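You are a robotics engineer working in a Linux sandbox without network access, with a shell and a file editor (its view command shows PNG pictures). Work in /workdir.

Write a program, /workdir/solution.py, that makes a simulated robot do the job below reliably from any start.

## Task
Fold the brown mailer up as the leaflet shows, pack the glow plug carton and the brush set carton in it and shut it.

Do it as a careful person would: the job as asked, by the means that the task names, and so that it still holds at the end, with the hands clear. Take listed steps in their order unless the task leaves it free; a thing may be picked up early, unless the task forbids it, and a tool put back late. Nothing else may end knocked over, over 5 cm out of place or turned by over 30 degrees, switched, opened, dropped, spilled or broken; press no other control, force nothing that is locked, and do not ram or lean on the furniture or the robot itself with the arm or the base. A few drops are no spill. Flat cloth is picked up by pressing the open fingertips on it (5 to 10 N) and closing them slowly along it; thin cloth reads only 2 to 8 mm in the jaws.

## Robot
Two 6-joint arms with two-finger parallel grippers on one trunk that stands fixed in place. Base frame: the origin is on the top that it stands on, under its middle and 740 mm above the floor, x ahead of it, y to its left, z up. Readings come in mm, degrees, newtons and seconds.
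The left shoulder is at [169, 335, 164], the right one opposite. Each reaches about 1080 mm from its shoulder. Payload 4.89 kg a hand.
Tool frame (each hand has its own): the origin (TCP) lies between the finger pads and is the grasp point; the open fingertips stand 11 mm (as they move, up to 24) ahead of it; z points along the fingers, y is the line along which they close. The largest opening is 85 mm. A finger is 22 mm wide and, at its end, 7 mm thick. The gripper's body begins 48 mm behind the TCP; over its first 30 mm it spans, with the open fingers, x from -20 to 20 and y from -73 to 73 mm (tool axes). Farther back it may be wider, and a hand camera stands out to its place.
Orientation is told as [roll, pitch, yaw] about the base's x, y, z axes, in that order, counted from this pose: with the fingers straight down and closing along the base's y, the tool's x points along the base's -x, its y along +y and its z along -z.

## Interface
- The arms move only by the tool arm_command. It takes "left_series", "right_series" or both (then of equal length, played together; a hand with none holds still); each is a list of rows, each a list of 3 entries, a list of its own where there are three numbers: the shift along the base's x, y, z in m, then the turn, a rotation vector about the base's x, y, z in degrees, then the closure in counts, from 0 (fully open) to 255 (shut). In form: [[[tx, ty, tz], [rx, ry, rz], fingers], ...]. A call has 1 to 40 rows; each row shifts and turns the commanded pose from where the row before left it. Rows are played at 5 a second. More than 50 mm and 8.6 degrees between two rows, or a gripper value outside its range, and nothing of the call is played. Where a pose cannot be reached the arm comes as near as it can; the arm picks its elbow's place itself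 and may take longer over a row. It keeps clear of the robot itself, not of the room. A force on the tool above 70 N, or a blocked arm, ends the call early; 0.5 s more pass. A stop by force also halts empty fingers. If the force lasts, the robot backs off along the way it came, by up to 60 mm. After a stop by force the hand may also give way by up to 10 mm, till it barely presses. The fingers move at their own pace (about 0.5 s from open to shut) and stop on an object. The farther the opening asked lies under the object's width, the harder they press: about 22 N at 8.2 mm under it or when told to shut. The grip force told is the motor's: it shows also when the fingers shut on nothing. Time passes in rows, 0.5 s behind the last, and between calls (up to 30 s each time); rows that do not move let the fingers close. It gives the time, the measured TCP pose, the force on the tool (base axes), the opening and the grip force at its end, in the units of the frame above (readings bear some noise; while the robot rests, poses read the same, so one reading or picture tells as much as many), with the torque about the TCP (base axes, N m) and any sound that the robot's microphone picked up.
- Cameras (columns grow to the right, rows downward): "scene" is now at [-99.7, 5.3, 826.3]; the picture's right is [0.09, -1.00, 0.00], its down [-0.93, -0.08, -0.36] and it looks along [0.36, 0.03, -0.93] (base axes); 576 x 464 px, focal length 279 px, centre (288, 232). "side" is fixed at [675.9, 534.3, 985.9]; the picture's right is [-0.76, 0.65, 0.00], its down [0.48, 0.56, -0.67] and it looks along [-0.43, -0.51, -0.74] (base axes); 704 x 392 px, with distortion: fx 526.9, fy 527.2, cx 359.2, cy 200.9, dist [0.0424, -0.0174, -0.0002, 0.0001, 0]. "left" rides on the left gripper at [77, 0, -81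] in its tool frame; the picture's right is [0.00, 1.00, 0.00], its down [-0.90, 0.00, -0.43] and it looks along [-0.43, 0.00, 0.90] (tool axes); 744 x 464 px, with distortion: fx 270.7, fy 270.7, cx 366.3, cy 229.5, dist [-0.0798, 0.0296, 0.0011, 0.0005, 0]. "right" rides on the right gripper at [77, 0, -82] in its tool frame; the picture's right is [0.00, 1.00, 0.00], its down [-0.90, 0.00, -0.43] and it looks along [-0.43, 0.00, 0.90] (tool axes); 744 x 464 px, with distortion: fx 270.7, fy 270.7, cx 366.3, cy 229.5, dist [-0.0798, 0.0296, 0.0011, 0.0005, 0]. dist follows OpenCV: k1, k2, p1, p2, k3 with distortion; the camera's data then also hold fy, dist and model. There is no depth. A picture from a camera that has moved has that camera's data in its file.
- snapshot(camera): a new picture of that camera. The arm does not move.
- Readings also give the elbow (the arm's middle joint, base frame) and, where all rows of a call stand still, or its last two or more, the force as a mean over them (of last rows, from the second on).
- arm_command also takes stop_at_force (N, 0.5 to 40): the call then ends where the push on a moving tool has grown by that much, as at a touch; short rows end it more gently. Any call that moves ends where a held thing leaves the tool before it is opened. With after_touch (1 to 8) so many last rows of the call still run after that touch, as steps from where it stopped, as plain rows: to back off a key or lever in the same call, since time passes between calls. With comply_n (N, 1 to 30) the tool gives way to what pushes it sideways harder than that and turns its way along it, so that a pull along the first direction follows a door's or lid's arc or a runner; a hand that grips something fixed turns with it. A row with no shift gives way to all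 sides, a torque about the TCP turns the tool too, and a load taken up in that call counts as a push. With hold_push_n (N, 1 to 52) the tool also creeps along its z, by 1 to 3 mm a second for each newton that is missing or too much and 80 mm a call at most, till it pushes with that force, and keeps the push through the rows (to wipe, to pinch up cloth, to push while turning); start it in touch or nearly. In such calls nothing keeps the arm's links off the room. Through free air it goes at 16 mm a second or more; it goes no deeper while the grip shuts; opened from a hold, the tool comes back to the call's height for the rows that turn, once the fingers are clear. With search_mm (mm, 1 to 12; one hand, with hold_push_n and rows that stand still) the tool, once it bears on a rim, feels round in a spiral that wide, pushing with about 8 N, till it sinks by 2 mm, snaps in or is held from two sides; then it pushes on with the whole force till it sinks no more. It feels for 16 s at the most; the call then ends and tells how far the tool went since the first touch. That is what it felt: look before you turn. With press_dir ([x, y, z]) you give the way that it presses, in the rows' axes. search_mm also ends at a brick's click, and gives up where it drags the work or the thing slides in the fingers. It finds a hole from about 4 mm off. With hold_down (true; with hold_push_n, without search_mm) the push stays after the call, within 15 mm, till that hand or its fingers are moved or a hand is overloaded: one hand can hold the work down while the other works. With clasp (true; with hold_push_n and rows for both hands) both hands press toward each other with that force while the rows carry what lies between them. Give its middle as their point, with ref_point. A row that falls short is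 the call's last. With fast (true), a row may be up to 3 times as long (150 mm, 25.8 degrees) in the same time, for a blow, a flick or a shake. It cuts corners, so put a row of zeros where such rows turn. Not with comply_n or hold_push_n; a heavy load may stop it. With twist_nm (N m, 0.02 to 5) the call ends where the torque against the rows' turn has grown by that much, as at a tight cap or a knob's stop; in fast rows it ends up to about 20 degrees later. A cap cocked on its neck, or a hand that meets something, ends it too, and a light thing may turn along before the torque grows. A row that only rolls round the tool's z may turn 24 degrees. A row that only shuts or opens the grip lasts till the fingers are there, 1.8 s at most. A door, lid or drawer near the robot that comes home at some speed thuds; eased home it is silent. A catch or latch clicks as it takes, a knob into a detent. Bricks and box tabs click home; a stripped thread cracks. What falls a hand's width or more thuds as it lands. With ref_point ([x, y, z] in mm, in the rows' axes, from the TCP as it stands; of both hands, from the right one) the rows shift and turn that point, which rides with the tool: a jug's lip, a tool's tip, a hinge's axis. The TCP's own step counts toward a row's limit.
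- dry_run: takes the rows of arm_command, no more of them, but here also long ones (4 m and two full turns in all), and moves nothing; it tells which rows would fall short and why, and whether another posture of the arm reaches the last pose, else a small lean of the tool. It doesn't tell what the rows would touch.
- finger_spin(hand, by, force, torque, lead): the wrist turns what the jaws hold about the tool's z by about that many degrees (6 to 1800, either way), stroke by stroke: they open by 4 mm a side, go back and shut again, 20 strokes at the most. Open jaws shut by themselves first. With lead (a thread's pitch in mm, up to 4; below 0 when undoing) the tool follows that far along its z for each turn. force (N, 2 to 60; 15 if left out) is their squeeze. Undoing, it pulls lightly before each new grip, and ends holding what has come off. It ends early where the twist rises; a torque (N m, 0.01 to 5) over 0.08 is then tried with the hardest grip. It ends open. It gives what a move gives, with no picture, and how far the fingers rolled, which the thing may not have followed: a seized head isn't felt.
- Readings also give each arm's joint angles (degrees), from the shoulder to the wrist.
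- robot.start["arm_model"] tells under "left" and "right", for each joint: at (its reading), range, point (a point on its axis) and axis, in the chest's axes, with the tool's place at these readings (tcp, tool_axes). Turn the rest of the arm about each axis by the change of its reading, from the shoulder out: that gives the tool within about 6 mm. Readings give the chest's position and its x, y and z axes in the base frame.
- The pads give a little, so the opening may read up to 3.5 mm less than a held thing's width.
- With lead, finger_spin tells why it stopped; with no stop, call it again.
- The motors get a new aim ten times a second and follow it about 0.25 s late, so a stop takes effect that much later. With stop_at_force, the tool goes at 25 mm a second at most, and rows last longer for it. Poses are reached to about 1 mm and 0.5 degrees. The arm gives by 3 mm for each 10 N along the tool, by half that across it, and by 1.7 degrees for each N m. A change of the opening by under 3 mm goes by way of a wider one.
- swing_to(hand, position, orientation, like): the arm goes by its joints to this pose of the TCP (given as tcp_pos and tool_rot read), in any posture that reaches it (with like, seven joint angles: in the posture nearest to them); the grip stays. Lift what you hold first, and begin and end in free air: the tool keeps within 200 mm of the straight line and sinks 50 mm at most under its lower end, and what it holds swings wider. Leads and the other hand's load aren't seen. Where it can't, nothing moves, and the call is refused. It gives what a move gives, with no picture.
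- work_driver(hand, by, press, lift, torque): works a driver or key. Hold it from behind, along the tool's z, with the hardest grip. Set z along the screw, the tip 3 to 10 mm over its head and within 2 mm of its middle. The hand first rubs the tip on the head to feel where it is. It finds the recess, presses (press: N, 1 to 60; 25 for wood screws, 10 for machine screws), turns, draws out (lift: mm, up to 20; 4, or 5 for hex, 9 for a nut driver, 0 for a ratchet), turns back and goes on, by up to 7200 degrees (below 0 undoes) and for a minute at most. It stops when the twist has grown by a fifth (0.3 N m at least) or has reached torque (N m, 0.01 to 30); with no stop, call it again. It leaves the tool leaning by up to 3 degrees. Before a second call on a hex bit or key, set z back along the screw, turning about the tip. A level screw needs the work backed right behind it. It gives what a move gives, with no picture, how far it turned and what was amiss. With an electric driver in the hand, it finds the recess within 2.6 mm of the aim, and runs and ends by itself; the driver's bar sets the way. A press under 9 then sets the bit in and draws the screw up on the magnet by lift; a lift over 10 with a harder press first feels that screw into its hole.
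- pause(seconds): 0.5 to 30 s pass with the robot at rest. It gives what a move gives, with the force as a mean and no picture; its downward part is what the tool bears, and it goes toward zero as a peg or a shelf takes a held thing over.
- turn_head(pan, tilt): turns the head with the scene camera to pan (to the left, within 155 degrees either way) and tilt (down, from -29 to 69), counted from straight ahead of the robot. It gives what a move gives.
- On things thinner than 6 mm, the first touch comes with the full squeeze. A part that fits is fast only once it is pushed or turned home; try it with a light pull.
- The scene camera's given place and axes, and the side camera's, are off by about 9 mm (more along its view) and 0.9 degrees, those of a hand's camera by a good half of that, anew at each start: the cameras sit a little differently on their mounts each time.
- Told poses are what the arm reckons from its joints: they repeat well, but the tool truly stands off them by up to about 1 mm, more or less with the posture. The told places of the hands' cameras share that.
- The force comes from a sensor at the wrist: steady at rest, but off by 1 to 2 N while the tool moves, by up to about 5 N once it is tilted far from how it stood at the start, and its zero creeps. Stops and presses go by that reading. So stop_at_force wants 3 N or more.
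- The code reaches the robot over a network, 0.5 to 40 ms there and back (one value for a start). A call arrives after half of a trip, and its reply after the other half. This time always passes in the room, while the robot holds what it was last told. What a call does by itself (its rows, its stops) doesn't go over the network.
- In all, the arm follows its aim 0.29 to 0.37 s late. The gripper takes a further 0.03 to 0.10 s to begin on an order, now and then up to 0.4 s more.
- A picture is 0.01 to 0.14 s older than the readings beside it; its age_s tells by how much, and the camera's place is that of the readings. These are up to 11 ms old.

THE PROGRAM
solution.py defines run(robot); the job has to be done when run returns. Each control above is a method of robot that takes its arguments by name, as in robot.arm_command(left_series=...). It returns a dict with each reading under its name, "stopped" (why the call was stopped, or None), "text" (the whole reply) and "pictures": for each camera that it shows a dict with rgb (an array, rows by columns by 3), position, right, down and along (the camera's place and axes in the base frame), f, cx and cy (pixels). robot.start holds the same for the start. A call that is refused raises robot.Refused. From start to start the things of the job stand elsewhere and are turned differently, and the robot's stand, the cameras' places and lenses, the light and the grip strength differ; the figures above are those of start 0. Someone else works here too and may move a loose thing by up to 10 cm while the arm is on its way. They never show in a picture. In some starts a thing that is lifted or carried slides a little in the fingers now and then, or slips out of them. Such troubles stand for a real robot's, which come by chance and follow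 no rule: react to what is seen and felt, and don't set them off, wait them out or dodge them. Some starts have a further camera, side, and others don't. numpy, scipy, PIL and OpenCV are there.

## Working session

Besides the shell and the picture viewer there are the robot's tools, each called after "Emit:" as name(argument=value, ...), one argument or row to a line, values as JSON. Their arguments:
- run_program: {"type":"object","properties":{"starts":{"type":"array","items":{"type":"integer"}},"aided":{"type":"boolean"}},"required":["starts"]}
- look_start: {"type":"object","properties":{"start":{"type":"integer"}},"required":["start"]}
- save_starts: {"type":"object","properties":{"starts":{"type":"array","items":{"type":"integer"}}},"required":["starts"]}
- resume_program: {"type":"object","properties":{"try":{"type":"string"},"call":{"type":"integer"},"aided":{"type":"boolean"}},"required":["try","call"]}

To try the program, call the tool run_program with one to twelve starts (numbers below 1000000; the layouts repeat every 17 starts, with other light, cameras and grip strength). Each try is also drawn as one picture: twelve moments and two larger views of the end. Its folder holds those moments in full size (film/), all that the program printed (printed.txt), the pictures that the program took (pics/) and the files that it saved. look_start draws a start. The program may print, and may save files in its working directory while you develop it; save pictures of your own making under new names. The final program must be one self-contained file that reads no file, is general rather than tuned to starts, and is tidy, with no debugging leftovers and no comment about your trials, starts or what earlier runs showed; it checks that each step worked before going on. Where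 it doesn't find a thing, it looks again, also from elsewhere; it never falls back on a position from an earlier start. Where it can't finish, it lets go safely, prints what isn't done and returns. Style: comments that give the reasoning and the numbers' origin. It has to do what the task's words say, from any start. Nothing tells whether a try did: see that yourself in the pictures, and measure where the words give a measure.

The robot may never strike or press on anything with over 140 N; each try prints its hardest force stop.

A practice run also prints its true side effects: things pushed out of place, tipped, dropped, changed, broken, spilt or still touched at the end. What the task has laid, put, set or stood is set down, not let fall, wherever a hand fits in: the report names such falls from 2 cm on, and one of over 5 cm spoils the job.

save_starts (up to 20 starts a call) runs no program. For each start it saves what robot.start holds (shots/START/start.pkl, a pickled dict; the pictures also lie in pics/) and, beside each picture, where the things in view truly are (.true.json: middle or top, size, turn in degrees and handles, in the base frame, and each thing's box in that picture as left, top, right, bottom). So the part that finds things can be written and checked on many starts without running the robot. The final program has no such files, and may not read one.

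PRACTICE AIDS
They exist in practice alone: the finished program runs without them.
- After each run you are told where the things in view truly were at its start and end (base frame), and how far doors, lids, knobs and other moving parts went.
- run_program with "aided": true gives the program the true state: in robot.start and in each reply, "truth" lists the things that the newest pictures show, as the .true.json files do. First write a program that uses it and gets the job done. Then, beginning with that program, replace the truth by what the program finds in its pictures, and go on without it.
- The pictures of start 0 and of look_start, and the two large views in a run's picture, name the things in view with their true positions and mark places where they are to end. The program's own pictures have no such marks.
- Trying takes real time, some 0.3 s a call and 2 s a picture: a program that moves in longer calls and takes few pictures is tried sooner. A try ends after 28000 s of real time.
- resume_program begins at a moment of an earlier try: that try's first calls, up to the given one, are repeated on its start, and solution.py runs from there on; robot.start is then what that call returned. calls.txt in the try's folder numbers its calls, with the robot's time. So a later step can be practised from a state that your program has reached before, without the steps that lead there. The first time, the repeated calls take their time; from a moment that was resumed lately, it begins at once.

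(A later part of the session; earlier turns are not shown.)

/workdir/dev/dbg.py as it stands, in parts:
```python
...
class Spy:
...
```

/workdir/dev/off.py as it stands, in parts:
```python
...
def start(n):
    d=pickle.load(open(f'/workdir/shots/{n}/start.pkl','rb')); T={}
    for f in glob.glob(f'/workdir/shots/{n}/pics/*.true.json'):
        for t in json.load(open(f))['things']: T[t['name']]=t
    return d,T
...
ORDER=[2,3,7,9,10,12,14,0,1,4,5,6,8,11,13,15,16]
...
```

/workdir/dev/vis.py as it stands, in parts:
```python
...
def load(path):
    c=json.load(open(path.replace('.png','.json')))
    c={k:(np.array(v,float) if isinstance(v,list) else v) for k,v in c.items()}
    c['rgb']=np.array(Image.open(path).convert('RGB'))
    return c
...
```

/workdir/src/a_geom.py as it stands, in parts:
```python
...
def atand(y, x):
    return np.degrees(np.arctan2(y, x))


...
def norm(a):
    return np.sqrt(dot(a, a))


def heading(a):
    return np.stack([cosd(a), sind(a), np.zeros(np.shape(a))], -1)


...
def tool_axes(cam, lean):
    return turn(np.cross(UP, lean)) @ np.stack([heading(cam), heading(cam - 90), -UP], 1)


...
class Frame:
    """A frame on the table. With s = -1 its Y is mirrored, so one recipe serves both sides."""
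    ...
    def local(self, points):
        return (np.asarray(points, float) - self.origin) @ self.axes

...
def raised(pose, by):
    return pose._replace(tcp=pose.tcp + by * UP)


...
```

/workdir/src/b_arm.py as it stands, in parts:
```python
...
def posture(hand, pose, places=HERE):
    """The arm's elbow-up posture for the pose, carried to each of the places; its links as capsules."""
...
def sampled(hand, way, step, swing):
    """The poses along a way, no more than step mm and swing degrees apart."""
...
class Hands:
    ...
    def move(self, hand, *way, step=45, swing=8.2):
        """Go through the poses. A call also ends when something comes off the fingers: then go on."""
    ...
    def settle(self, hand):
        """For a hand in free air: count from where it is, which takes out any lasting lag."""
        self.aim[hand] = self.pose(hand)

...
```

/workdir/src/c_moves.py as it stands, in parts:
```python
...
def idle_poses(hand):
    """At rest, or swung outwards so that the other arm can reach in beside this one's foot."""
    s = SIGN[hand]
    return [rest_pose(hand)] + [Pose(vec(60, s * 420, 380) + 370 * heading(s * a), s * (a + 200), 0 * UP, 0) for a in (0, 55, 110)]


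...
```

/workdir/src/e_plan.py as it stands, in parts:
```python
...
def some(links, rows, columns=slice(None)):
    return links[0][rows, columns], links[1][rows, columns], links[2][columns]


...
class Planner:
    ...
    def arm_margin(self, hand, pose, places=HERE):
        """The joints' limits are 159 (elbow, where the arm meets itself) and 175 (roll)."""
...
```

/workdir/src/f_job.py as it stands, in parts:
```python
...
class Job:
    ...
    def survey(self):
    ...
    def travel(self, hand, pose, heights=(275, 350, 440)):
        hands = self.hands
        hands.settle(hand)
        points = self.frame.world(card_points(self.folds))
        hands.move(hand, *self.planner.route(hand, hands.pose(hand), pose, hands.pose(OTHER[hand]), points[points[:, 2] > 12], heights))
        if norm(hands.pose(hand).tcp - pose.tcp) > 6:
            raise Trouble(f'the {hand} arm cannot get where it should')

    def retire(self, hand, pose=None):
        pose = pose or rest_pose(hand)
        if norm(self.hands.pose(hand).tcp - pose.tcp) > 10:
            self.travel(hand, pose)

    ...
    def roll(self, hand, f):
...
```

View /workdir/runs/058_start0/film.png

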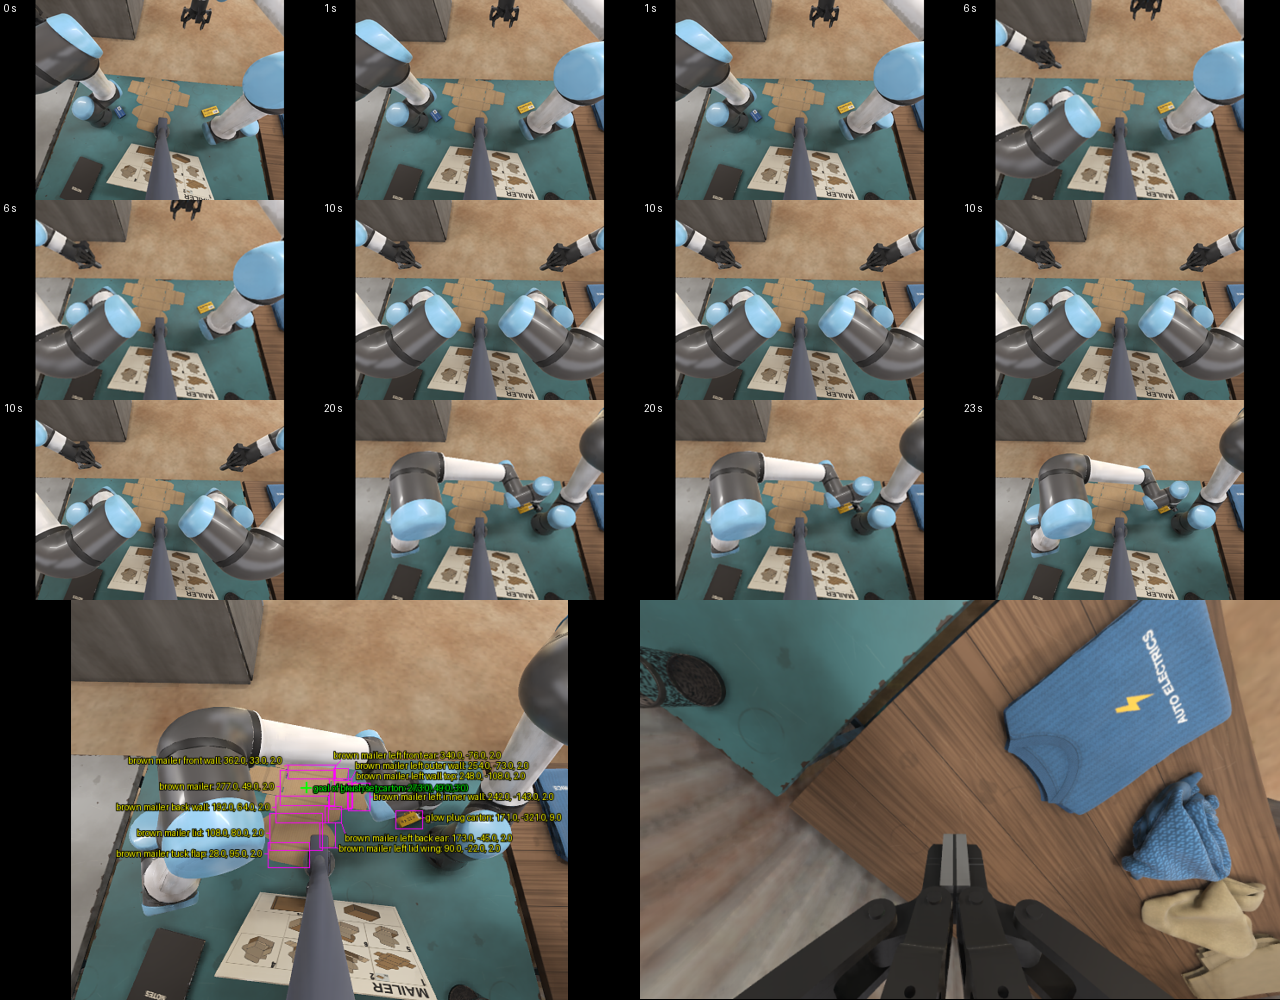

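```bash
cd /workdir; cat > /tmp/l.py <<'E'
import sys; sys.path.insert(0,'/workdir/dev')
from off import *
for n in ORDER:
    d,T=start(n); m=T['brown mailer']; f=Frame(*m['centre'][:2],m['yaw']+90)
    s=f'{n:2d} M{f.place}'
    for c in CARTONS:
        t=T.get(c.name)
        if not t: s+=' ??'; continue
        p=vec(*t['centre'][:2]); b=vec(60,420*np.sign(p[1])); rel=p-b
        s+=f" | {c.name[:4]} {p} yaw{t['yaw']:.0f} d{norm(rel):.0f} ax{abs((t['yaw']-atand(rel[1],rel[0])+90)%180-90):.0f} loc{f.local(vec(*p,0))[:2]}"
    print(s)
E
python3 /tmp/l.py; grep -l dry_run runs/*/calls.txt | head; python3 - <<'E'
import pickle
d=pickle.load(open('/workdir/shots/0/start.pkl','rb'))
print(d['arm_model']['right'])
E
```

```text
 2 M[ 120. -174.    6.] | glow [137. 196.] yaw-138 d237 ax67 loc[ 55.6 366.2] | brus [ 231. -367.] yaw88 d179 ax71 loc[  90.2 -203.5]
 3 M[  35. -178.   -7.] | glow [168. 168.] yaw19 d274 ax86 loc[ 89.8 359.6] | brus [ 247. -380.] yaw-92 d191 ax76 loc[ 235.  -174.7]
 7 M[ 62. 178. -12.] | glow [291. 394.] yaw-128 d232 ax58 loc[179.1 258.9] | brus [ 188. -169.] yaw-38 d282 ax79 loc[ 195.4 -313.2]
 9 M[ 134. -173.   30.] | glow [ 95. 190.] yaw65 d233 ax34 loc[147.7 333.9] | brus [ 271. -415.] yaw157 d211 ax24 loc[  -2.4 -278.1]
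10 M[142. -71.   0.] | glow [173. 218.] yaw7 d231 ax68 loc[ 31. 289.] | brus [ 308. -332.] yaw-130 d263 ax30 loc[ 166. -261.]
12 M[168.  50. -11.] | glow [295. 311.] yaw-126 d259 ax79 loc[ 74.9 280.4] | brus [  22. -226.] yaw-38 d198 ax41 loc[ -90.7 -298.8]
14 M[ 119. -154.  -13.] | glow [140. 260.] yaw-116 d179 ax53 loc[-72.7 408.1] | brus [ 289. -406.] yaw-130 d229 ax47 loc[ 222.3 -207.3]
 0 M[277.  49. 170.] | glow [ 171. -321.] yaw-67 d149 ax71 loc[ 40.1 382.8] | brus [103. 297.] yaw42 d130 ax67 loc[ 214.4 -214. ]
 1 M[244.   5. 186.] | glow [ 192. -322.] yaw45 d164 ax8 loc[ 85.9 319.8] | brus [224. 393.] yaw-39 d166 ax30 loc[ -20.7 -388. ]
 4 M[242.  14. 204.] | glow [  21. -252.] yaw-81 d172 ax4 loc[310.1 153.1] | brus [ 99. 272.] yaw163 d153 ax58 loc[  25.7 -293.9]
 5 M[175.  55. 144.] | glow [  99. -287.] yaw131 d139 ax57 loc[-139.5  321.4] | brus [205. 428.] yaw87 d145 ax84 loc[ 195.  -319.4]
 6 M[236.  11. 164.] | glow [ 267. -333.] yaw-135 d225 ax22 loc[-124.6  322.1] | brus [226. 299.] yaw-132 d205 ax84 loc[  89.  -274.1]
 8 M[214. -66. 206.] | glow [ 247. -419.] yaw176 d187 ax4 loc[125.1 331.7] | brus [132. 274.] yaw-132 d163 ax68 loc[ -75.3 -341.5]
11 M[265. -36. 202.] | glow [ 169. -330.] yaw-170 d141 ax30 loc[199.1 236.6] | brus [178. 301.] yaw-63 d168 ax18 loc[ -45.6 -345.1]
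13 M[214. -26. 195.] | glow [ 112. -272.] yaw48 d157 ax23 loc[162.2 211.2] | brus [166. 279.] yaw174 d176 ax47 loc[ -32.6 -307. ]
15 M[188.   6. 203.] | glow [ 266. -332.] yaw114 d224 ax89 loc[ 60.3 341.6] | brus [ 73. 288.] yaw-100 d133 ax16 loc[  -4.3 -304.5]
16 M[213.  68. 204.] | glow [ 167. -331.] yaw106 d139 ax66 loc[204.3 345.8] | brus [291. 323.] yaw-96 d251 ax73 loc[-175.  -201.2]
{'at': [18.46, 9.26, 0.0, 81.5, 90.75, 89.96, 18.42], 'range': [[-170.0, 170.0], [-95.0, 112.0], [0.0, 0.0], [2.0, 164.0], [-66.0, 273.0], [-170.0, 170.0], [-175.0, 175.0]], 'point': [[60.0, -420.0, 0.0], [16.3, -289.1, 0.0], [16.3, -289.1, 0.0], [122.7, -391.7, 419.5], [494.5, -267.6, 414.3], [454.2, -147.1, 414.3], [549.0, -115.4, 314.2]], 'axis': [[0.0, 0.0, 1.0], [-0.3167, 0.9485, 0.0], [0.0, 0.0, 0.0], [-0.3167, 0.9485, 0.0], [0.3167, -0.9485, 0.0], [-0.9485, -0.3167, 0.0002], [-0.0004, 0.0005, -1.0]], 'slides': [False, False, False, False, False, False, False], 'tcp': [549.0, -115.3, 172.2], 'tool_axes': [[-1.0, -0.0007, 0.0004], [-0.0007, 1.0, 0.0005], [-0.0004, 0.0005, -1.0]]}
```

```bash
cd /workdir; cat > solution.py <<'E'
import sys; sys.path.insert(0,'/workdir/dev')
from dbg import *
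import pickle
def rows_of(last,path):
    rows=[]
    for pose in path:
        change = tool_axes(pose.cam, pose.lean) @ tool_axes(last.cam, last.lean).T
        rows.append([((pose.tcp - last.tcp) / 1000).tolist(), Rotation.from_matrix(change).as_rotvec(degrees=True).tolist(), int(round(255 * (1 - pose.w / 85.2)))])
        last=pose
    return rows
def run(robot):
    raw=robot; robot=Spy(robot); j=Job(robot)
    j.survey(); H=j.hands
    j.retire('right',idle_poses('right')[3])
    F=Frame(60,-420,0)
    H.move('left',F.tip((150,200,200),180,76))
    for cam,w in ((180,76),(132,76),(132,0),(42,76)):
        g=Frame(60,-420,42)
        path=[g.tip((260,0,200),cam,w)]+[g.tip((d,0,7),cam,w) for d in range(260,80,-5)]
        t=time.time(); r=raw.dry_run(left_series=rows_of(H.aim['left'],path)); print(time.time()-t,{k:v for k,v in r.items() if k in('stopped','time')},list(r)); print(r['text'][:900])
E
```

```text
(no output)
```

Emit:
run_program(
  starts=[0],
  aided=true,
)

```text
start 0: the program ran to its end; ended at 18 s after 16 calls; force stops 0; side effects: none; picture: runs/059_start0/film.png
truly, at the start (base frame, mm): brown mailer middle [277.0, 49.0, 2.0], turned 80.0 degrees; glow plug carton middle [171.0, -321.0, 9.0], turned -67.0 degrees; brown mailer inside top [273.0, 49.0, 3.0], turned 80.0 degrees; brush set carton middle [103.0, 297.0, 10.0], turned 42.0 degrees; brown mailer left front ear middle [340.0, -76.0, 2.0], turned to -0.0 degrees (shut 90.0, open 0.0); brown mailer front wall middle [362.0, 33.0, 2.0], turned to 0.0 degrees (shut 90.0, open 0.0); brown mailer left outer wall middle [254.0, -73.0, 2.0], turned to -0.0 degrees (shut 90.0, open 0.0)
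truly, at the end (base frame, mm): brown mailer middle [277.0, 49.0, 2.0], turned 80.0 degrees; glow plug carton middle [171.0, -321.0, 9.0], turned -67.0 degrees; brown mailer inside top [273.0, 49.0, 3.0], turned 80.0 degrees; brush set carton middle [103.0, 297.0, 10.0], turned 42.0 degrees; brown mailer left inner wall middle [242.0, -143.0, 2.0], turned to 0.0 degrees (shut 90.0, open 0.0); brown mailer left wall top middle [248.0, -108.0, 2.0], turned to 0.0 degrees (shut 90.0, open 0.0); brown mailer left outer wall middle [254.0, -73.0, 2.0], turned to -0.0 degrees (shut 90.0, open 0.0); brown mailer left back ear middle [173.0, -45.0, 2.0], turned to 0.0 degrees (shut 90.0, open 0.0); brown mailer left front ear middle [340.0, -76.0, 2.0], turned to -0.0 degrees (shut 90.0, open 0.0); brown mailer left lid wing middle [90.0, -22.0, 2.0], turned to 0.0 degrees (shut 90.0, open 0.0); brown mailer back wall middle [192.0, 64.0, 2.0], turned to -0.0 degrees (shut 90.0, open 0.0); brown mailer front wall middle [362.0, 33.0, 2.0], turned to 0.0 degrees (shut 90.0, open 0.0); brown mailer lid middle [108.0, 80.0, 2.0], turned to -0.0 degrees (shut 90.0, open 0.0); brown mailer tuck flap middle [28.0, 95.0, 2.0], turned to -0.0 degrees (shut 90.0, open 0.0); brown mailer right back ear middle [213.0, 174.0, 2.0], turned to 0.0 degrees (shut 90.0, open 0.0)
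truly, parts that move: brown mailer left front ear turns from 90 (shut) to 0 (open) degrees: -0 at the start, -0 to -0 on the way, -0 at the end; brown mailer front wall turns from 90 (shut) to 0 (open) degrees: 0 at the start, 0 to 0 on the way, 0 at the end; brown mailer left outer wall turns from 90 (shut) to 0 (open) degrees: -0 at the start, -0 to -0 on the way, -0 at the end; brown mailer right inner wall turns from 90 (shut) to 0 (open) degrees: 0 at the start, 0 to 0 on the way, 0 at the end; brown mailer right wall top turns from 90 (shut) to 0 (open) degrees: 0 at the start, 0 to 0 on the way, 0 at the end; brown mailer right outer wall turns from 90 (shut) to 0 (open) degrees: -0 at the start, -0 to -0 on the way, -0 at the end; brown mailer right back ear turns from 90 (shut) to 0 (open) degrees: 0 at the start, 0 to 0 on the way, 0 at the end; brown mailer right front ear turns from 90 (shut) to 0 (open) degrees: -0 at the start, -0 to -0 on the way, -0 at the end
#2 scene  at[277.0, 49.0, 2.0] 170 tilt0
#7 scene  at[277.0, 49.0, 2.0] 170 tilt0
#8 left  at[277.0, 49.0, 2.0] 170 tilt0
#9 right  at[277.0, 49.0, 2.0] 170 tilt0
#10 scene  at[277.0, 49.0, 2.0] 170 tilt0
1.1282057762145996 {'stopped': None} ['stopped', 'text', 'left hand would fall short', 'truth', 'pictures']
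left hand would fall short: row 20, 21, 22, 23, 24, 25, 26, 27, 28, 29, 30, 31, 32, 33, 34, 35, 36, 37 (row 20: the arm would meet the other arm; short by 5.0 mm and 0.0 degrees; no clear posture reaches the last pose from here)
0.469651460647583 {'stopped': None} ['stopped', 'text', 'left hand would fall short', 'truth', 'pictures']
left hand would fall short: row 27, 28, 29, 30, 31, 32, 33, 34, 35, 36, 37 (row 27: the arm would meet the robot's body; short by 7.0 mm and 0.0 degrees; no clear posture reaches the last pose from here)
0.4207949638366699 {'stopped': None} ['stopped', 'text', 'left hand would fall short', 'truth', 'pictures']
left hand would fall short: row 27, 28, 29, 30, 31, 32, 33, 34, 35, 36, 37 (row 27: the arm would meet the robot's body; short by 7.0 mm and 0.0 degrees; no clear posture reaches the last pose from here)
0.4693276882171631 {'stopped': None} ['stopped', 'text', 'left hand would fall short', 'truth', 'pictures']
left hand would fall short: row 26, 27, 28, 29, 30, 31, 32, 33, 34, 35, 36, 37 (row 26: the arm would meet the robot's body; short by 6.0 mm and 0.0 degrees; no clear posture reaches the last pose from here)
```

```bash
cd /workdir; cat >> dev/dbg.py <<'E'

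def rows_of(last,path):
    rows=[]
    for pose in path:
        change = tool_axes(pose.cam, pose.lean) @ tool_axes(last.cam, last.lean).T
        rows.append([((pose.tcp - last.tcp) / 1000).tolist(), Rotation.from_matrix(change).as_rotvec(degrees=True).tolist(), int(round(255 * (1 - pose.w / 85.2)))])
        last=pose
    return rows
E
cat > solution.py <<'E'
import sys; sys.path.insert(0,'/workdir/dev')
from dbg import *
import pickle
def run(robot):
    raw=robot; robot=Spy(robot); robot.loud=False; j=Job(robot)
    j.survey(); H=j.hands; rng=np.random.default_rng(int(abs(robot.f.place[0]))); out=[]
    F=Frame(60,-420,0)
    for idle in idle_poses('right')[::-1]:
        j.retire('right',idle)
        for w in (76,0):
            H.move('left',F.tip((230,400,250),180,w)); H.settle('left')
            for k in range(60):
                phi=rng.uniform(-5,115); g=Frame(60,-420,phi); cam=rng.uniform(0,360); z=rng.choice([7,7,7,100,200]); lean=(rng.choice([0,0,20,35]),0)
                ds=list(range(290,70,-6))
                first=g.tip((ds[0],0,z),cam,w,lean)
                if abs(posture('left',first).roll[0])>155: continue
                pre=sampled('left',[H.aim['left'],raised(first,250-z)],500,80)[-3:]
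                path=pre+[g.tip((d,0,z),cam,w,lean) for d in ds]
                r=raw.dry_run(left_series=rows_of(H.aim['left'],path))
                m=re.search(r'\(row (\d+): ([^;]*); short by ([\d.]+) mm',r['text'])
                if m:
                    i=int(m[1])-1
                    if i>len(pre): out.append((tuple(path[i-1]),tuple(path[i]),tuple(H.pose('right')),m[2],float(m[3]),phi,cam,z,lean[0],ds[i-len(pre)]))
    pickle.dump(out,open('bound.pkl','wb')); print(len(out))
E
```

```text
(no output)
```

Emit:
run_program(
  starts=[12,10],
  aided=true,
)

```text
start 12: the program ran to its end; ended at 48 s after 431 calls; force stops 0; side effects: none; picture: runs/060_start12/film.png
truly, at the start (base frame, mm): brown mailer middle [168.0, 50.0, 2.0], turned -101.0 degrees; glow plug carton middle [295.0, 311.0, 9.0], turned -126.0 degrees; brown mailer inside top [172.0, 50.0, 3.0], turned -101.0 degrees; brush set carton middle [22.0, -226.0, 10.0], turned -38.0 degrees; leaflet middle [571.0, 148.0, 133.0], turned -87.0 degrees; pen pot middle [710.0, 500.0, 49.0], turned -90.0 degrees; brown mailer tuck flap middle [416.0, 2.0, 2.0], turned to -0.0 degrees (shut 90.0, open 0.0); brown mailer lid middle [337.0, 18.0, 2.0], turned to -0.0 degrees (shut 90.0, open 0.0); brown mailer right lid wing middle [317.0, -84.0, 2.0], turned to 0.0 degrees (shut 90.0, open 0.0); brown mailer left lid wing middle [356.0, 119.0, 2.0], turned to 0.0 degrees (shut 90.0, open 0.0); brown mailer left inner wall middle [206.0, 241.0, 2.0], turned to 0.0 degrees (shut 90.0, open 0.0); notebook middle [660.0, -320.0, 7.0], turned -102.0 degrees
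truly, at the end (base frame, mm): brown mailer middle [168.0, 50.0, 2.0], turned -101.0 degrees; glow plug carton middle [295.0, 311.0, 9.0], turned -126.0 degrees; brown mailer inside top [172.0, 50.0, 3.0], turned -101.0 degrees; brush set carton middle [22.0, -226.0, 10.0], turned -38.0 degrees; brown mailer lid middle [337.0, 18.0, 2.0], turned to -0.0 degrees (shut 90.0, open 0.0); brown mailer back wall middle [254.0, 34.0, 2.0], turned to -0.0 degrees (shut 90.0, open 0.0); brown mailer right lid wing middle [317.0, -84.0, 2.0], turned to 0.0 degrees (shut 90.0, open 0.0); brown mailer right back ear middle [231.0, -75.0, 2.0], turned to 0.0 degrees (shut 90.0, open 0.0); brown mailer tuck flap middle [416.0, 2.0, 2.0], turned to -0.0 degrees (shut 90.0, open 0.0); brown mailer right outer wall middle [145.0, -71.0, 2.0], turned to -0.0 degrees (shut 90.0, open 0.0); brown mailer left lid wing middle [356.0, 119.0, 2.0], turned to 0.0 degrees (shut 90.0, open 0.0); brown mailer left back ear middle [273.0, 143.0, 2.0], turned to 0.0 degrees (shut 90.0, open 0.0); brown mailer right wall top middle [138.0, -106.0, 2.0], turned to 0.0 degrees (shut 90.0, open 0.0); brown mailer right inner wall middle [131.0, -141.0, 2.0], turned to 0.0 degrees (shut 90.0, open 0.0); brown mailer left outer wall middle [192.0, 172.0, 2.0], turned to -0.0 degrees (shut 90.0, open 0.0); brown mailer front wall middle [84.0, 67.0, 2.0], turned to 0.0 degrees (shut 90.0, open 0.0)
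truly, parts that move: brown mailer tuck flap turns from 90 (shut) to 0 (open) degrees: -0 at the start, -0 to -0 on the way, -0 at the end; brown mailer lid turns from 90 (shut) to 0 (open) degrees: -0 at the start, -0 to -0 on the way, -0 at the end; brown mailer right lid wing turns from 90 (shut) to 0 (open) degrees: 0 at the start, 0 to 0 on the way, 0 at the end; brown mailer left lid wing turns from 90 (shut) to 0 (open) degrees: 0 at the start, 0 to 0 on the way, 0 at the end; brown mailer left inner wall turns from 90 (shut) to 0 (open) degrees: 0 at the start, 0 to 0 on the way, 0 at the end; brown mailer left wall top turns from 90 (shut) to 0 (open) degrees: 0 at the start, 0 to 0 on the way, 0 at the end; brown mailer left back ear turns from 90 (shut) to 0 (open) degrees: 0 at the start, 0 to 0 on the way, 0 at the end; brown mailer left outer wall turns from 90 (shut) to 0 (open) degrees: -0 at the start, -0 to -0 on the way, -0 at the end
219

start 10: the program ran to its end; ended at 41 s after 438 calls; force stops 0; side effects: none; picture: runs/060_start10/film.png
truly, at the start (base frame, mm): brown mailer middle [142.0, -71.0, 2.0], turned -90.0 degrees; glow plug carton middle [173.0, 218.0, 9.0], turned 7.0 degrees; brown mailer inside top [146.0, -71.0, 3.0], turned -90.0 degrees; brush set carton middle [308.0, -332.0, 10.0], turned -130.0 degrees; notebook middle [660.0, -520.0, 7.0], turned -102.0 degrees; leaflet middle [531.0, -168.0, 133.0], turned -108.0 degrees; pen pot middle [710.0, 300.0, 49.0], turned -90.0 degrees; brown mailer tuck flap middle [395.0, -72.0, 2.0], turned to -0.0 degrees (shut 90.0, open 0.0); brown mailer left lid wing middle [314.0, 31.0, 2.0], turned to 0.0 degrees (shut 90.0, open 0.0); brown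 mailer lid middle [314.0, -72.0, 2.0], turned to -0.0 degrees (shut 90.0, open 0.0)
truly, at the end (base frame, mm): brown mailer middle [142.0, -71.0, 2.0], turned -90.0 degrees; glow plug carton middle [173.0, 218.0, 9.0], turned 7.0 degrees; brown mailer inside top [146.0, -71.0, 3.0], turned -90.0 degrees; brush set carton middle [308.0, -332.0, 10.0], turned -130.0 degrees; brown mailer left lid wing middle [314.0, 31.0, 2.0], turned to 0.0 degrees (shut 90.0, open 0.0); brown mailer lid middle [314.0, -72.0, 2.0], turned to -0.0 degrees (shut 90.0, open 0.0); brown mailer back wall middle [229.0, -72.0, 2.0], turned to -0.0 degrees (shut 90.0, open 0.0); brown mailer left back ear middle [228.0, 40.0, 2.0], turned to 0.0 degrees (shut 90.0, open 0.0); brown mailer tuck flap middle [395.0, -72.0, 2.0], turned to -0.0 degrees (shut 90.0, open 0.0); brown mailer right lid wing middle [313.0, -176.0, 2.0], turned to 0.0 degrees (shut 90.0, open 0.0); brown mailer left outer wall middle [143.0, 52.0, 2.0], turned to -0.0 degrees (shut 90.0, open 0.0); brown mailer right back ear middle [227.0, -183.0, 2.0], turned to 0.0 degrees (shut 90.0, open 0.0); brown mailer left wall top middle [143.0, 88.0, 2.0], turned to 0.0 degrees (shut 90.0, open 0.0); leaflet middle [531.0, -168.0, 133.0], turned -108.0 degrees; brown mailer left inner wall middle [143.0, 123.0, 2.0], turned to 0.0 degrees (shut 90.0, open 0.0); brown mailer right inner wall middle [142.0, -266.0, 2.0], turned to 0.0 degrees (shut 90.0, open 0.0)
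truly, parts that move: brown mailer tuck flap turns from 90 (shut) to 0 (open) degrees: -0 at the start, -0 to -0 on the way, -0 at the end; brown mailer left lid wing turns from 90 (shut) to 0 (open) degrees: 0 at the start, 0 to 0 on the way, 0 at the end; brown mailer lid turns from 90 (shut) to 0 (open) degrees: -0 at the start, -0 to -0 on the way, -0 at the end; brown mailer right lid wing turns from 90 (shut) to 0 (open) degrees: 0 at the start, 0 to 0 on the way, 0 at the end; brown mailer right back ear turns from 90 (shut) to 0 (open) degrees: 0 at the start, 0 to 0 on the way, 0 at the end; brown mailer right inner wall turns from 90 (shut) to 0 (open) degrees: 0 at the start, 0 to 0 on the way, 0 at the end; brown mailer right wall top turns from 90 (shut) to 0 (open) degrees: 0 at the start, 0 to 0 on the way, 0 at the end; brown mailer right outer wall turns from 90 (shut) to 0 (open) degrees: -0 at the start, -0 to -0 on the way, -0 at the end
216
```

```bash
cd /workdir; cat > /tmp/b.py <<'E'
import sys; sys.path.insert(0,'/workdir/dev')
from off import *
import collections
D=sum([pickle.load(open(f,'rb')) for f in glob.glob('runs/060*/bound.pkl')],[])
N='base shoulder upper elbow fore wrist1 wrist2 body knuck cam fA fB'.split()
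def pair(one,other):
    return np.array([[gap(some(one,slice(None),slice(i,i+1)),some(other,slice(None),slice(k,k+1)))[0] for k in range(len(other[2]))] for i in range(len(one[2]))])
res=collections.defaultdict(list)
for ok,bad,idle,why,short,phi,cam,z,lean,d in D:
    L=posture('left',Pose(*bad)).links; R=posture('right',Pose(*idle)).links
    G=pair(L,R); M=pair(L,MAST)
    i,k=np.unravel_index(G.argmin(),G.shape); a,b=np.unravel_index(M[2:].argmin(),M[2:].shape)
    key=(why[-14:],N[i],N[k]) if G.min()<M[2:].min() else (why[-14:],N[a+2],'mast%d'%b)
    res[key].append((min(G.min(),M[2:].min()),phi,cam,z,lean,d,Pose(*bad).w))
for k,v in sorted(res.items()):
    g=np.array(v)[:,0]; print(k,len(v),np.percentile(g,[0,25,50,75,100]))
import pickle; pickle.dump(dict(res),open('/tmp/res.pkl','wb'))
for k,v in sorted(res.items()):
    if 'body' in k[0] and k[2]=='base':
        print(k)
        for x in sorted(v,key=lambda x:x[1])[:14]: print('   ',np.array(x).round())
E
python3 /tmp/b.py
```

```text
(' the other arm', 'body', 'base') 9 [14.2 16.  16.  18.4 22. ]
(' the other arm', 'body', 'cam') 2 [-7.1 -4.1 -1.2  1.7  4.6]
(' the other arm', 'body', 'elbow') 14 [-0.5 10.7 17.7 22.8 37. ]
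(' the other arm', 'body', 'fA') 8 [-45.5  -9.    2.5   7.2  14. ]
(' the other arm', 'body', 'knuck') 2 [-6.4 -6.  -5.6 -5.2 -4.8]
(' the other arm', 'body', 'shoulder') 48 [-3.1 14.1 20.2 25.3 35.7]
(' the other arm', 'body', 'upper') 14 [-3.9  9.2 25.2 31.5 39.5]
(' the other arm', 'cam', 'base') 23 [-9.5 -8.1 -3.6  1.3  8.6]
(' the other arm', 'cam', 'fA') 1 [19.1 19.1 19.1 19.1 19.1]
(' the other arm', 'cam', 'fB') 1 [-21.5 -21.5 -21.5 -21.5 -21.5]
(' the other arm', 'cam', 'shoulder') 48 [-4.8  2.6  5.5 12.8 27.5]
(' the other arm', 'cam', 'upper') 14 [-18.7 -10.9  10.7  13.8  21.5]
(' the other arm', 'fA', 'base') 20 [-5.7  4.6  6.1 13.7 22.8]
(' the other arm', 'fA', 'shoulder') 24 [ 7.7 12.1 18.5 25.1 31.7]
(' the other arm', 'fA', 'upper') 2 [19.7 21.6 23.4 25.3 27.1]
(' the other arm', 'fB', 'base') 10 [-0.1  5.2  6.2 13.3 21.3]
(' the other arm', 'fB', 'shoulder') 14 [ 9.3 12.7 17.5 24.3 25.3]
(' the other arm', 'fB', 'upper') 2 [ 0.3  3.5  6.8 10.1 13.3]
(' the other arm', 'knuck', 'base') 11 [ 1.2  7.   8.8 13.2 20.4]
(' the other arm', 'knuck', 'fA') 1 [-21.8 -21.8 -21.8 -21.8 -21.8]
(' the other arm', 'knuck', 'shoulder') 51 [ 8.3 12.8 15.8 19.8 34.4]
(' the other arm', 'knuck', 'upper') 25 [-9.7 -1.3 10.8 29.3 32.2]
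(' the other arm', 'wrist2', 'fA') 2 [-3.1 -2.9 -2.8 -2.7 -2.6]
(' the other arm', 'wrist2', 'mast2') 1 [12.2 12.2 12.2 12.2 12.2]
(' the other arm', 'wrist2', 'upper') 3 [17.8 18.9 20.  20.1 20.3]
("e robot's body", 'cam', 'base') 6 [-2.   3.9  5.6  9.9 15.5]
("e robot's body", 'cam', 'shoulder') 3 [ 2.5  5.8  9.  15.  21. ]
("e robot's body", 'fA', 'base') 22 [10.8 16.8 17.8 22.8 27.5]
("e robot's body", 'fB', 'base') 10 [11.1 17.1 19.6 21.5 25.7]
("e robot's body", 'knuck', 'base') 35 [ 3.3 11.6 16.9 22.6 31.4]
("e robot's body", 'wrist2', 'mast2') 9 [-2.2 -0.2  0.5  0.7  2.1]
("e robot's body", 'cam', 'base')
    [ 11.  37. 216.   7.  20. 122.  76.]
    [  5.  43. 227.   7.   0. 140.   0.]
    [ -2.  44. 130.   7.   0. 128.   0.]
    [  7.  50. 199.   7.  35.  98.  76.]
    [  4.  71. 138.   7.   0. 146.  76.]
    [ 15.  89. 139.   7.  20. 122.  76.]
("e robot's body", 'fA', 'base')
    [17. 27. 14.  7. 35. 98. 76.]
    [ 11.  28. 319.   7.  35.  86.   0.]
    [17. 32. 82.  7. 35. 92.  0.]
    [17. 37. 76.  7. 35. 92.  0.]
    [ 23.  41. 123.   7.  35.  98.   0.]
    [ 24.  43.  75.   7.  35. 134.  76.]
    [ 26.  45.  25.   7.  20. 104.   0.]
    [ 17.  47. 355.   7.  35.  92.   0.]
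    [ 17.  49. 128.   7.  35.  92.   0.]
    [23. 54. 62.  7. 35. 98.  0.]
    [16. 56.  3.  7. 20. 92. 76.]
    [ 28.  56. 133.   7.  35. 128.  76.]
    [ 22.  57.  87.   7.  35. 134.  76.]
    [ 23.  64. 279.   7.  35.  98.   0.]
("e robot's body", 'fB', 'base')
    [ 22.  20. 320.   7.  20. 122.  76.]
    [ 14.  22. 351.   7.  35.  92.  76.]
    [ 18.  24. 258.   7.  20. 134.  76.]
    [ 21.  28. 229.   7.  35. 122.  76.]
    [ 11.  55. 346.   7.  35.  92.  76.]
    [ 23.  61. 313.   7.  20. 128.  76.]
    [ 17.  70. 259.   7.  35. 128.  76.]
    [ 21.  77. 312.   7.  35. 122.  76.]
    [ 19.  78. 339.   7.  35. 104.  76.]
    [ 26.  79. 291.   7.  20. 140.  76.]
("e robot's body", 'knuck', 'base')
    [11. 19. 87.  7. 35. 86.  0.]
    [ 22.  22. 319.   7.  20. 104.   0.]
    [ 17.  23.  99.   7.   0. 158.  76.]
    [ 22.  24. 319.   7.  20. 104.   0.]
    [  3.  29. 119.   7.   0. 128.   0.]
    [  8.  35.  84.   7.   0. 140.   0.]
    [ 23.  37.  98.   7.   0. 164.  76.]
    [ 15.  44.  82.   7.   0. 146.   0.]
    [ 28.  50. 292.   7.   0. 164.  76.]
    [23. 50. 90.  7. 35. 98.  0.]
    [ 16.  56.  76.   7.   0. 146.   0.]
    [ 18.  56. 110.   7.   0. 146.   0.]
    [ 31.  58. 119.   7.   0. 164.  76.]
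    [ 14.  58.  38.   7.   0. 128.  76.]
```

```bash
cd /workdir; cat > solution.py <<'E'
import sys; sys.path.insert(0,'/workdir/dev')
from dbg import *
import pickle
def run(robot):
    raw=robot; robot=Spy(robot); robot.loud=False; j=Job(robot)
    j.survey(); H=j.hands; rng=np.random.default_rng(int(abs(robot.f.place[0]))); out=[]
    F=Frame(0,0,0); P=j.planner
    def some_pose(hand,c,z):
        for _ in range(200):
            p=F.tip((*c(),z()),rng.uniform(0,360),rng.choice([0,0,30,60]),rng.choice([0,0,15,30,45])*heading(rng.uniform(0,360))[:2])
            if P.arm_margin(hand,p)[0][0]>10: return p
    for n in range(16):
        idle=some_pose('right',lambda:(rng.uniform(90,300),rng.uniform(-150,150)),lambda:rng.uniform(50,90))
        try: j.travel('right',idle)
        except Trouble: pass
        H.settle('right'); H.settle('left'); idle=H.pose('right'); RL=posture('right',idle).links
        for k in range(40):
            phi=rng.uniform(20,160); cam=rng.uniform(0,360); z=rng.choice([0,0,60,120,200]); lean=rng.choice([0,0,15,30,45])*heading(rng.uniform(0,360))[:2]
            path=[F.tip(idle.tcp+z*UP+d*heading(phi),cam,0,lean) for d in range(216,-1,-6)]
            if P.arm_margin('left',path[0])[0][0]<5 or gap(posture('left',path[0]).links,RL)[0]<20: continue
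            pre=sampled('left',[H.aim['left'],raised(path[0],150)],500,80)[-3:]; path=pre+path
            r=raw.dry_run(left_series=rows_of(H.aim['left'],path))
            m=re.search(r'\(row (\d+): ([^;]*); short by ([\d.]+) mm',r['text'])
            if m:
                i=int(m[1])-1
                if i>len(pre): out.append((tuple(path[i-1]),tuple(path[i]),tuple(idle),m[2],float(m[3]),phi,cam,z,0,0))
    pickle.dump(out,open('bound.pkl','wb')); print(len(out))
E
```

```text
(no output)
```

Emit:
run_program(
  starts=[6,11],
)

```text
start 6: the program crashed; ended at 11 s after 10 calls; force stops 0; side effects: none; picture: runs/061_start6/film.png
truly, at the start (base frame, mm): brown mailer middle [236.0, 11.0, 2.0], turned 74.0 degrees; glow plug carton middle [267.0, -333.0, 9.0], turned -135.0 degrees; brown mailer inside top [232.0, 12.0, 3.0], turned 74.0 degrees; brush set carton middle [226.0, 299.0, 10.0], turned -132.0 degrees; brown mailer right front ear middle [348.0, 95.0, 2.0], turned to -0.0 degrees (shut 90.0, open 0.0); brown mailer right inner wall middle [289.0, 198.0, 2.0], turned to 0.0 degrees (shut 90.0, open 0.0); brown mailer right wall top middle [279.0, 164.0, 2.0], turned to 0.0 degrees (shut 90.0, open 0.0); brown mailer right outer wall middle [269.0, 130.0, 2.0], turned to -0.0 degrees (shut 90.0, open 0.0); brown mailer front wall middle [319.0, -13.0, 2.0], turned to 0.0 degrees (shut 90.0, open 0.0)
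truly, at the end (base frame, mm): brown mailer middle [236.0, 11.0, 2.0], turned 74.0 degrees; glow plug carton middle [267.0, -333.0, 9.0], turned -135.0 degrees; brown mailer inside top [232.0, 12.0, 3.0], turned 74.0 degrees; brush set carton middle [226.0, 299.0, 10.0], turned -132.0 degrees; brown mailer right inner wall middle [289.0, 198.0, 2.0], turned to 0.0 degrees (shut 90.0, open 0.0); brown mailer right wall top middle [279.0, 164.0, 2.0], turned to 0.0 degrees (shut 90.0, open 0.0); brown mailer left inner wall middle [182.0, -176.0, 2.0], turned to 0.0 degrees (shut 90.0, open 0.0); brown mailer right outer wall middle [269.0, 130.0, 2.0], turned to -0.0 degrees (shut 90.0, open 0.0); brown mailer left front ear middle [287.0, -119.0, 2.0], turned to -0.0 degrees (shut 90.0, open 0.0); brown mailer left wall top middle [192.0, -142.0, 2.0], turned to 0.0 degrees (shut 90.0, open 0.0); brown mailer right back ear middle [184.0, 141.0, 2.0], turned to 0.0 degrees (shut 90.0, open 0.0); brown mailer right front ear middle [348.0, 95.0, 2.0], turned to -0.0 degrees (shut 90.0, open 0.0); brown mailer left outer wall middle [202.0, -108.0, 2.0], turned to -0.0 degrees (shut 90.0, open 0.0); brown mailer right lid wing middle [99.0, 158.0, 2.0], turned to 0.0 degrees (shut 90.0, open 0.0); brown mailer left back ear middle [123.0, -73.0, 2.0], turned to 0.0 degrees (shut 90.0, open 0.0); brown mailer front wall middle [319.0, -13.0, 2.0], turned to 0.0 degrees (shut 90.0, open 0.0)
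truly, parts that move: brown mailer right front ear turns from 90 (shut) to 0 (open) degrees: -0 at the start, -0 to -0 on the way, -0 at the end; brown mailer right inner wall turns from 90 (shut) to 0 (open) degrees: 0 at the start, 0 to 0 on the way, 0 at the end; brown mailer right wall top turns from 90 (shut) to 0 (open) degrees: 0 at the start, 0 to 0 on the way, 0 at the end; brown mailer right outer wall turns from 90 (shut) to 0 (open) degrees: -0 at the start, -0 to -0 on the way, -0 at the end; brown mailer front wall turns from 90 (shut) to 0 (open) degrees: 0 at the start, 0 to 0 on the way, 0 at the end; brown mailer left inner wall turns from 90 (shut) to 0 (open) degrees: 0 at the start, 0 to 0 on the way, 0 at the end; brown mailer left front ear turns from 90 (shut) to 0 (open) degrees: -0 at the start, -0 to -0 on the way, -0 at the end; brown mailer left wall top turns from 90 (shut) to 0 (open) degrees: 0 at the start, 0 to 0 on the way, 0 at the end
Traceback (most recent call last):
  File "solution.py", line 6, in run
    j.survey(); H=j.hands; rng=np.random.default_rng(int(abs(robot.f.place[0]))); out=[]
    ~~~~~~~~^^
  File "/workdir/src/f_job.py", line 47, in survey
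    self.planner = Planner(Room(views, np.any(blank + [self.footprint(c) for c in CARTONS], 0)))
                                                       ~~~~~~~~~~~~~~^^^
  File "/workdir/src/f_job.py", line 31, in footprint
    return filled(Frame(*self.cartons[carton.name]).world(corners))
                         ~~~~~~~~~~~~^^^^^^^^^^^^^
KeyError: 'glow plug carton'

start 11: the program crashed; ended at 11 s after 10 calls; force stops 0; side effects: none; picture: runs/061_start11/film.png
truly, at the start (base frame, mm): brown mailer middle [265.0, -36.0, 2.0], turned 112.0 degrees; glow plug carton middle [169.0, -330.0, 9.0], turned -170.0 degrees; brown mailer inside top [261.0, -38.0, 3.0], turned 112.0 degrees; brush set carton middle [178.0, 301.0, 10.0], turned -63.0 degrees; brown mailer front wall middle [345.0, -3.0, 2.0], turned to 0.0 degrees (shut 90.0, open 0.0); brown mailer right front ear middle [302.0, 99.0, 2.0], turned to -0.0 degrees (shut 90.0, open 0.0); brown mailer left front ear middle [386.0, -107.0, 2.0], turned to -0.0 degrees (shut 90.0, open 0.0)
truly, at the end (base frame, mm): brown mailer middle [265.0, -36.0, 2.0], turned 112.0 degrees; glow plug carton middle [169.0, -330.0, 9.0], turned -170.0 degrees; brown mailer inside top [261.0, -38.0, 3.0], turned 112.0 degrees; brush set carton middle [178.0, 301.0, 10.0], turned -63.0 degrees; brown mailer left inner wall middle [339.0, -216.0, 2.0], turned to 0.0 degrees (shut 90.0, open 0.0); brown mailer left wall top middle [326.0, -183.0, 2.0], turned to 0.0 degrees (shut 90.0, open 0.0); brown mailer left back ear middle [229.0, -171.0, 2.0], turned to 0.0 degrees (shut 90.0, open 0.0); brown mailer left outer wall middle [312.0, -150.0, 2.0], turned to -0.0 degrees (shut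 90.0, open 0.0); brown mailer left lid wing middle [146.0, -197.0, 2.0], turned to 0.0 degrees (shut 90.0, open 0.0); brown mailer right inner wall middle [191.0, 144.0, 2.0], turned to 0.0 degrees (shut 90.0, open 0.0); brown mailer right front ear middle [302.0, 99.0, 2.0], turned to -0.0 degrees (shut 90.0, open 0.0); brown mailer right wall top middle [205.0, 111.0, 2.0], turned to 0.0 degrees (shut 90.0, open 0.0); brown mailer left front ear middle [386.0, -107.0, 2.0], turned to -0.0 degrees (shut 90.0, open 0.0); brown mailer right outer wall middle [218.0, 78.0, 2.0], turned to -0.0 degrees (shut 90.0, open 0.0); brown mailer back wall middle [185.0, -69.0, 2.0], turned to -0.0 degrees (shut 90.0, open 0.0); brown mailer lid middle [106.0, -101.0, 2.0], turned to -0.0 degrees (shut 90.0, open 0.0)
truly, parts that move: brown mailer front wall turns from 90 (shut) to 0 (open) degrees: 0 at the start, 0 to 0 on the way, 0 at the end; brown mailer right front ear turns from 90 (shut) to 0 (open) degrees: -0 at the start, -0 to -0 on the way, -0 at the end; brown mailer left front ear turns from 90 (shut) to 0 (open) degrees: -0 at the start, -0 to -0 on the way, -0 at the end; brown mailer left inner wall turns from 90 (shut) to 0 (open) degrees: 0 at the start, 0 to 0 on the way, 0 at the end; brown mailer left wall top turns from 90 (shut) to 0 (open) degrees: 0 at the start, 0 to 0 on the way, 0 at the end; brown mailer left back ear turns from 90 (shut) to 0 (open) degrees: 0 at the start, 0 to 0 on the way, 0 at the end; brown mailer left outer wall turns from 90 (shut) to 0 (open) degrees: -0 at the start, -0 to -0 on the way, -0 at the end; brown mailer left lid wing turns from 90 (shut) to 0 (open) degrees: 0 at the start, 0 to 0 on the way, 0 at the end
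Traceback (most recent call last):
  File "solution.py", line 6, in run
    j.survey(); H=j.hands; rng=np.random.default_rng(int(abs(robot.f.place[0]))); out=[]
    ~~~~~~~~^^
  File "/workdir/src/f_job.py", line 47, in survey
    self.planner = Planner(Room(views, np.any(blank + [self.footprint(c) for c in CARTONS], 0)))
                                                       ~~~~~~~~~~~~~~^^^
  File "/workdir/src/f_job.py", line 31, in footprint
    return filled(Frame(*self.cartons[carton.name]).world(corners))
                         ~~~~~~~~~~~~^^^^^^^^^^^^^
KeyError: 'glow plug carton'
```

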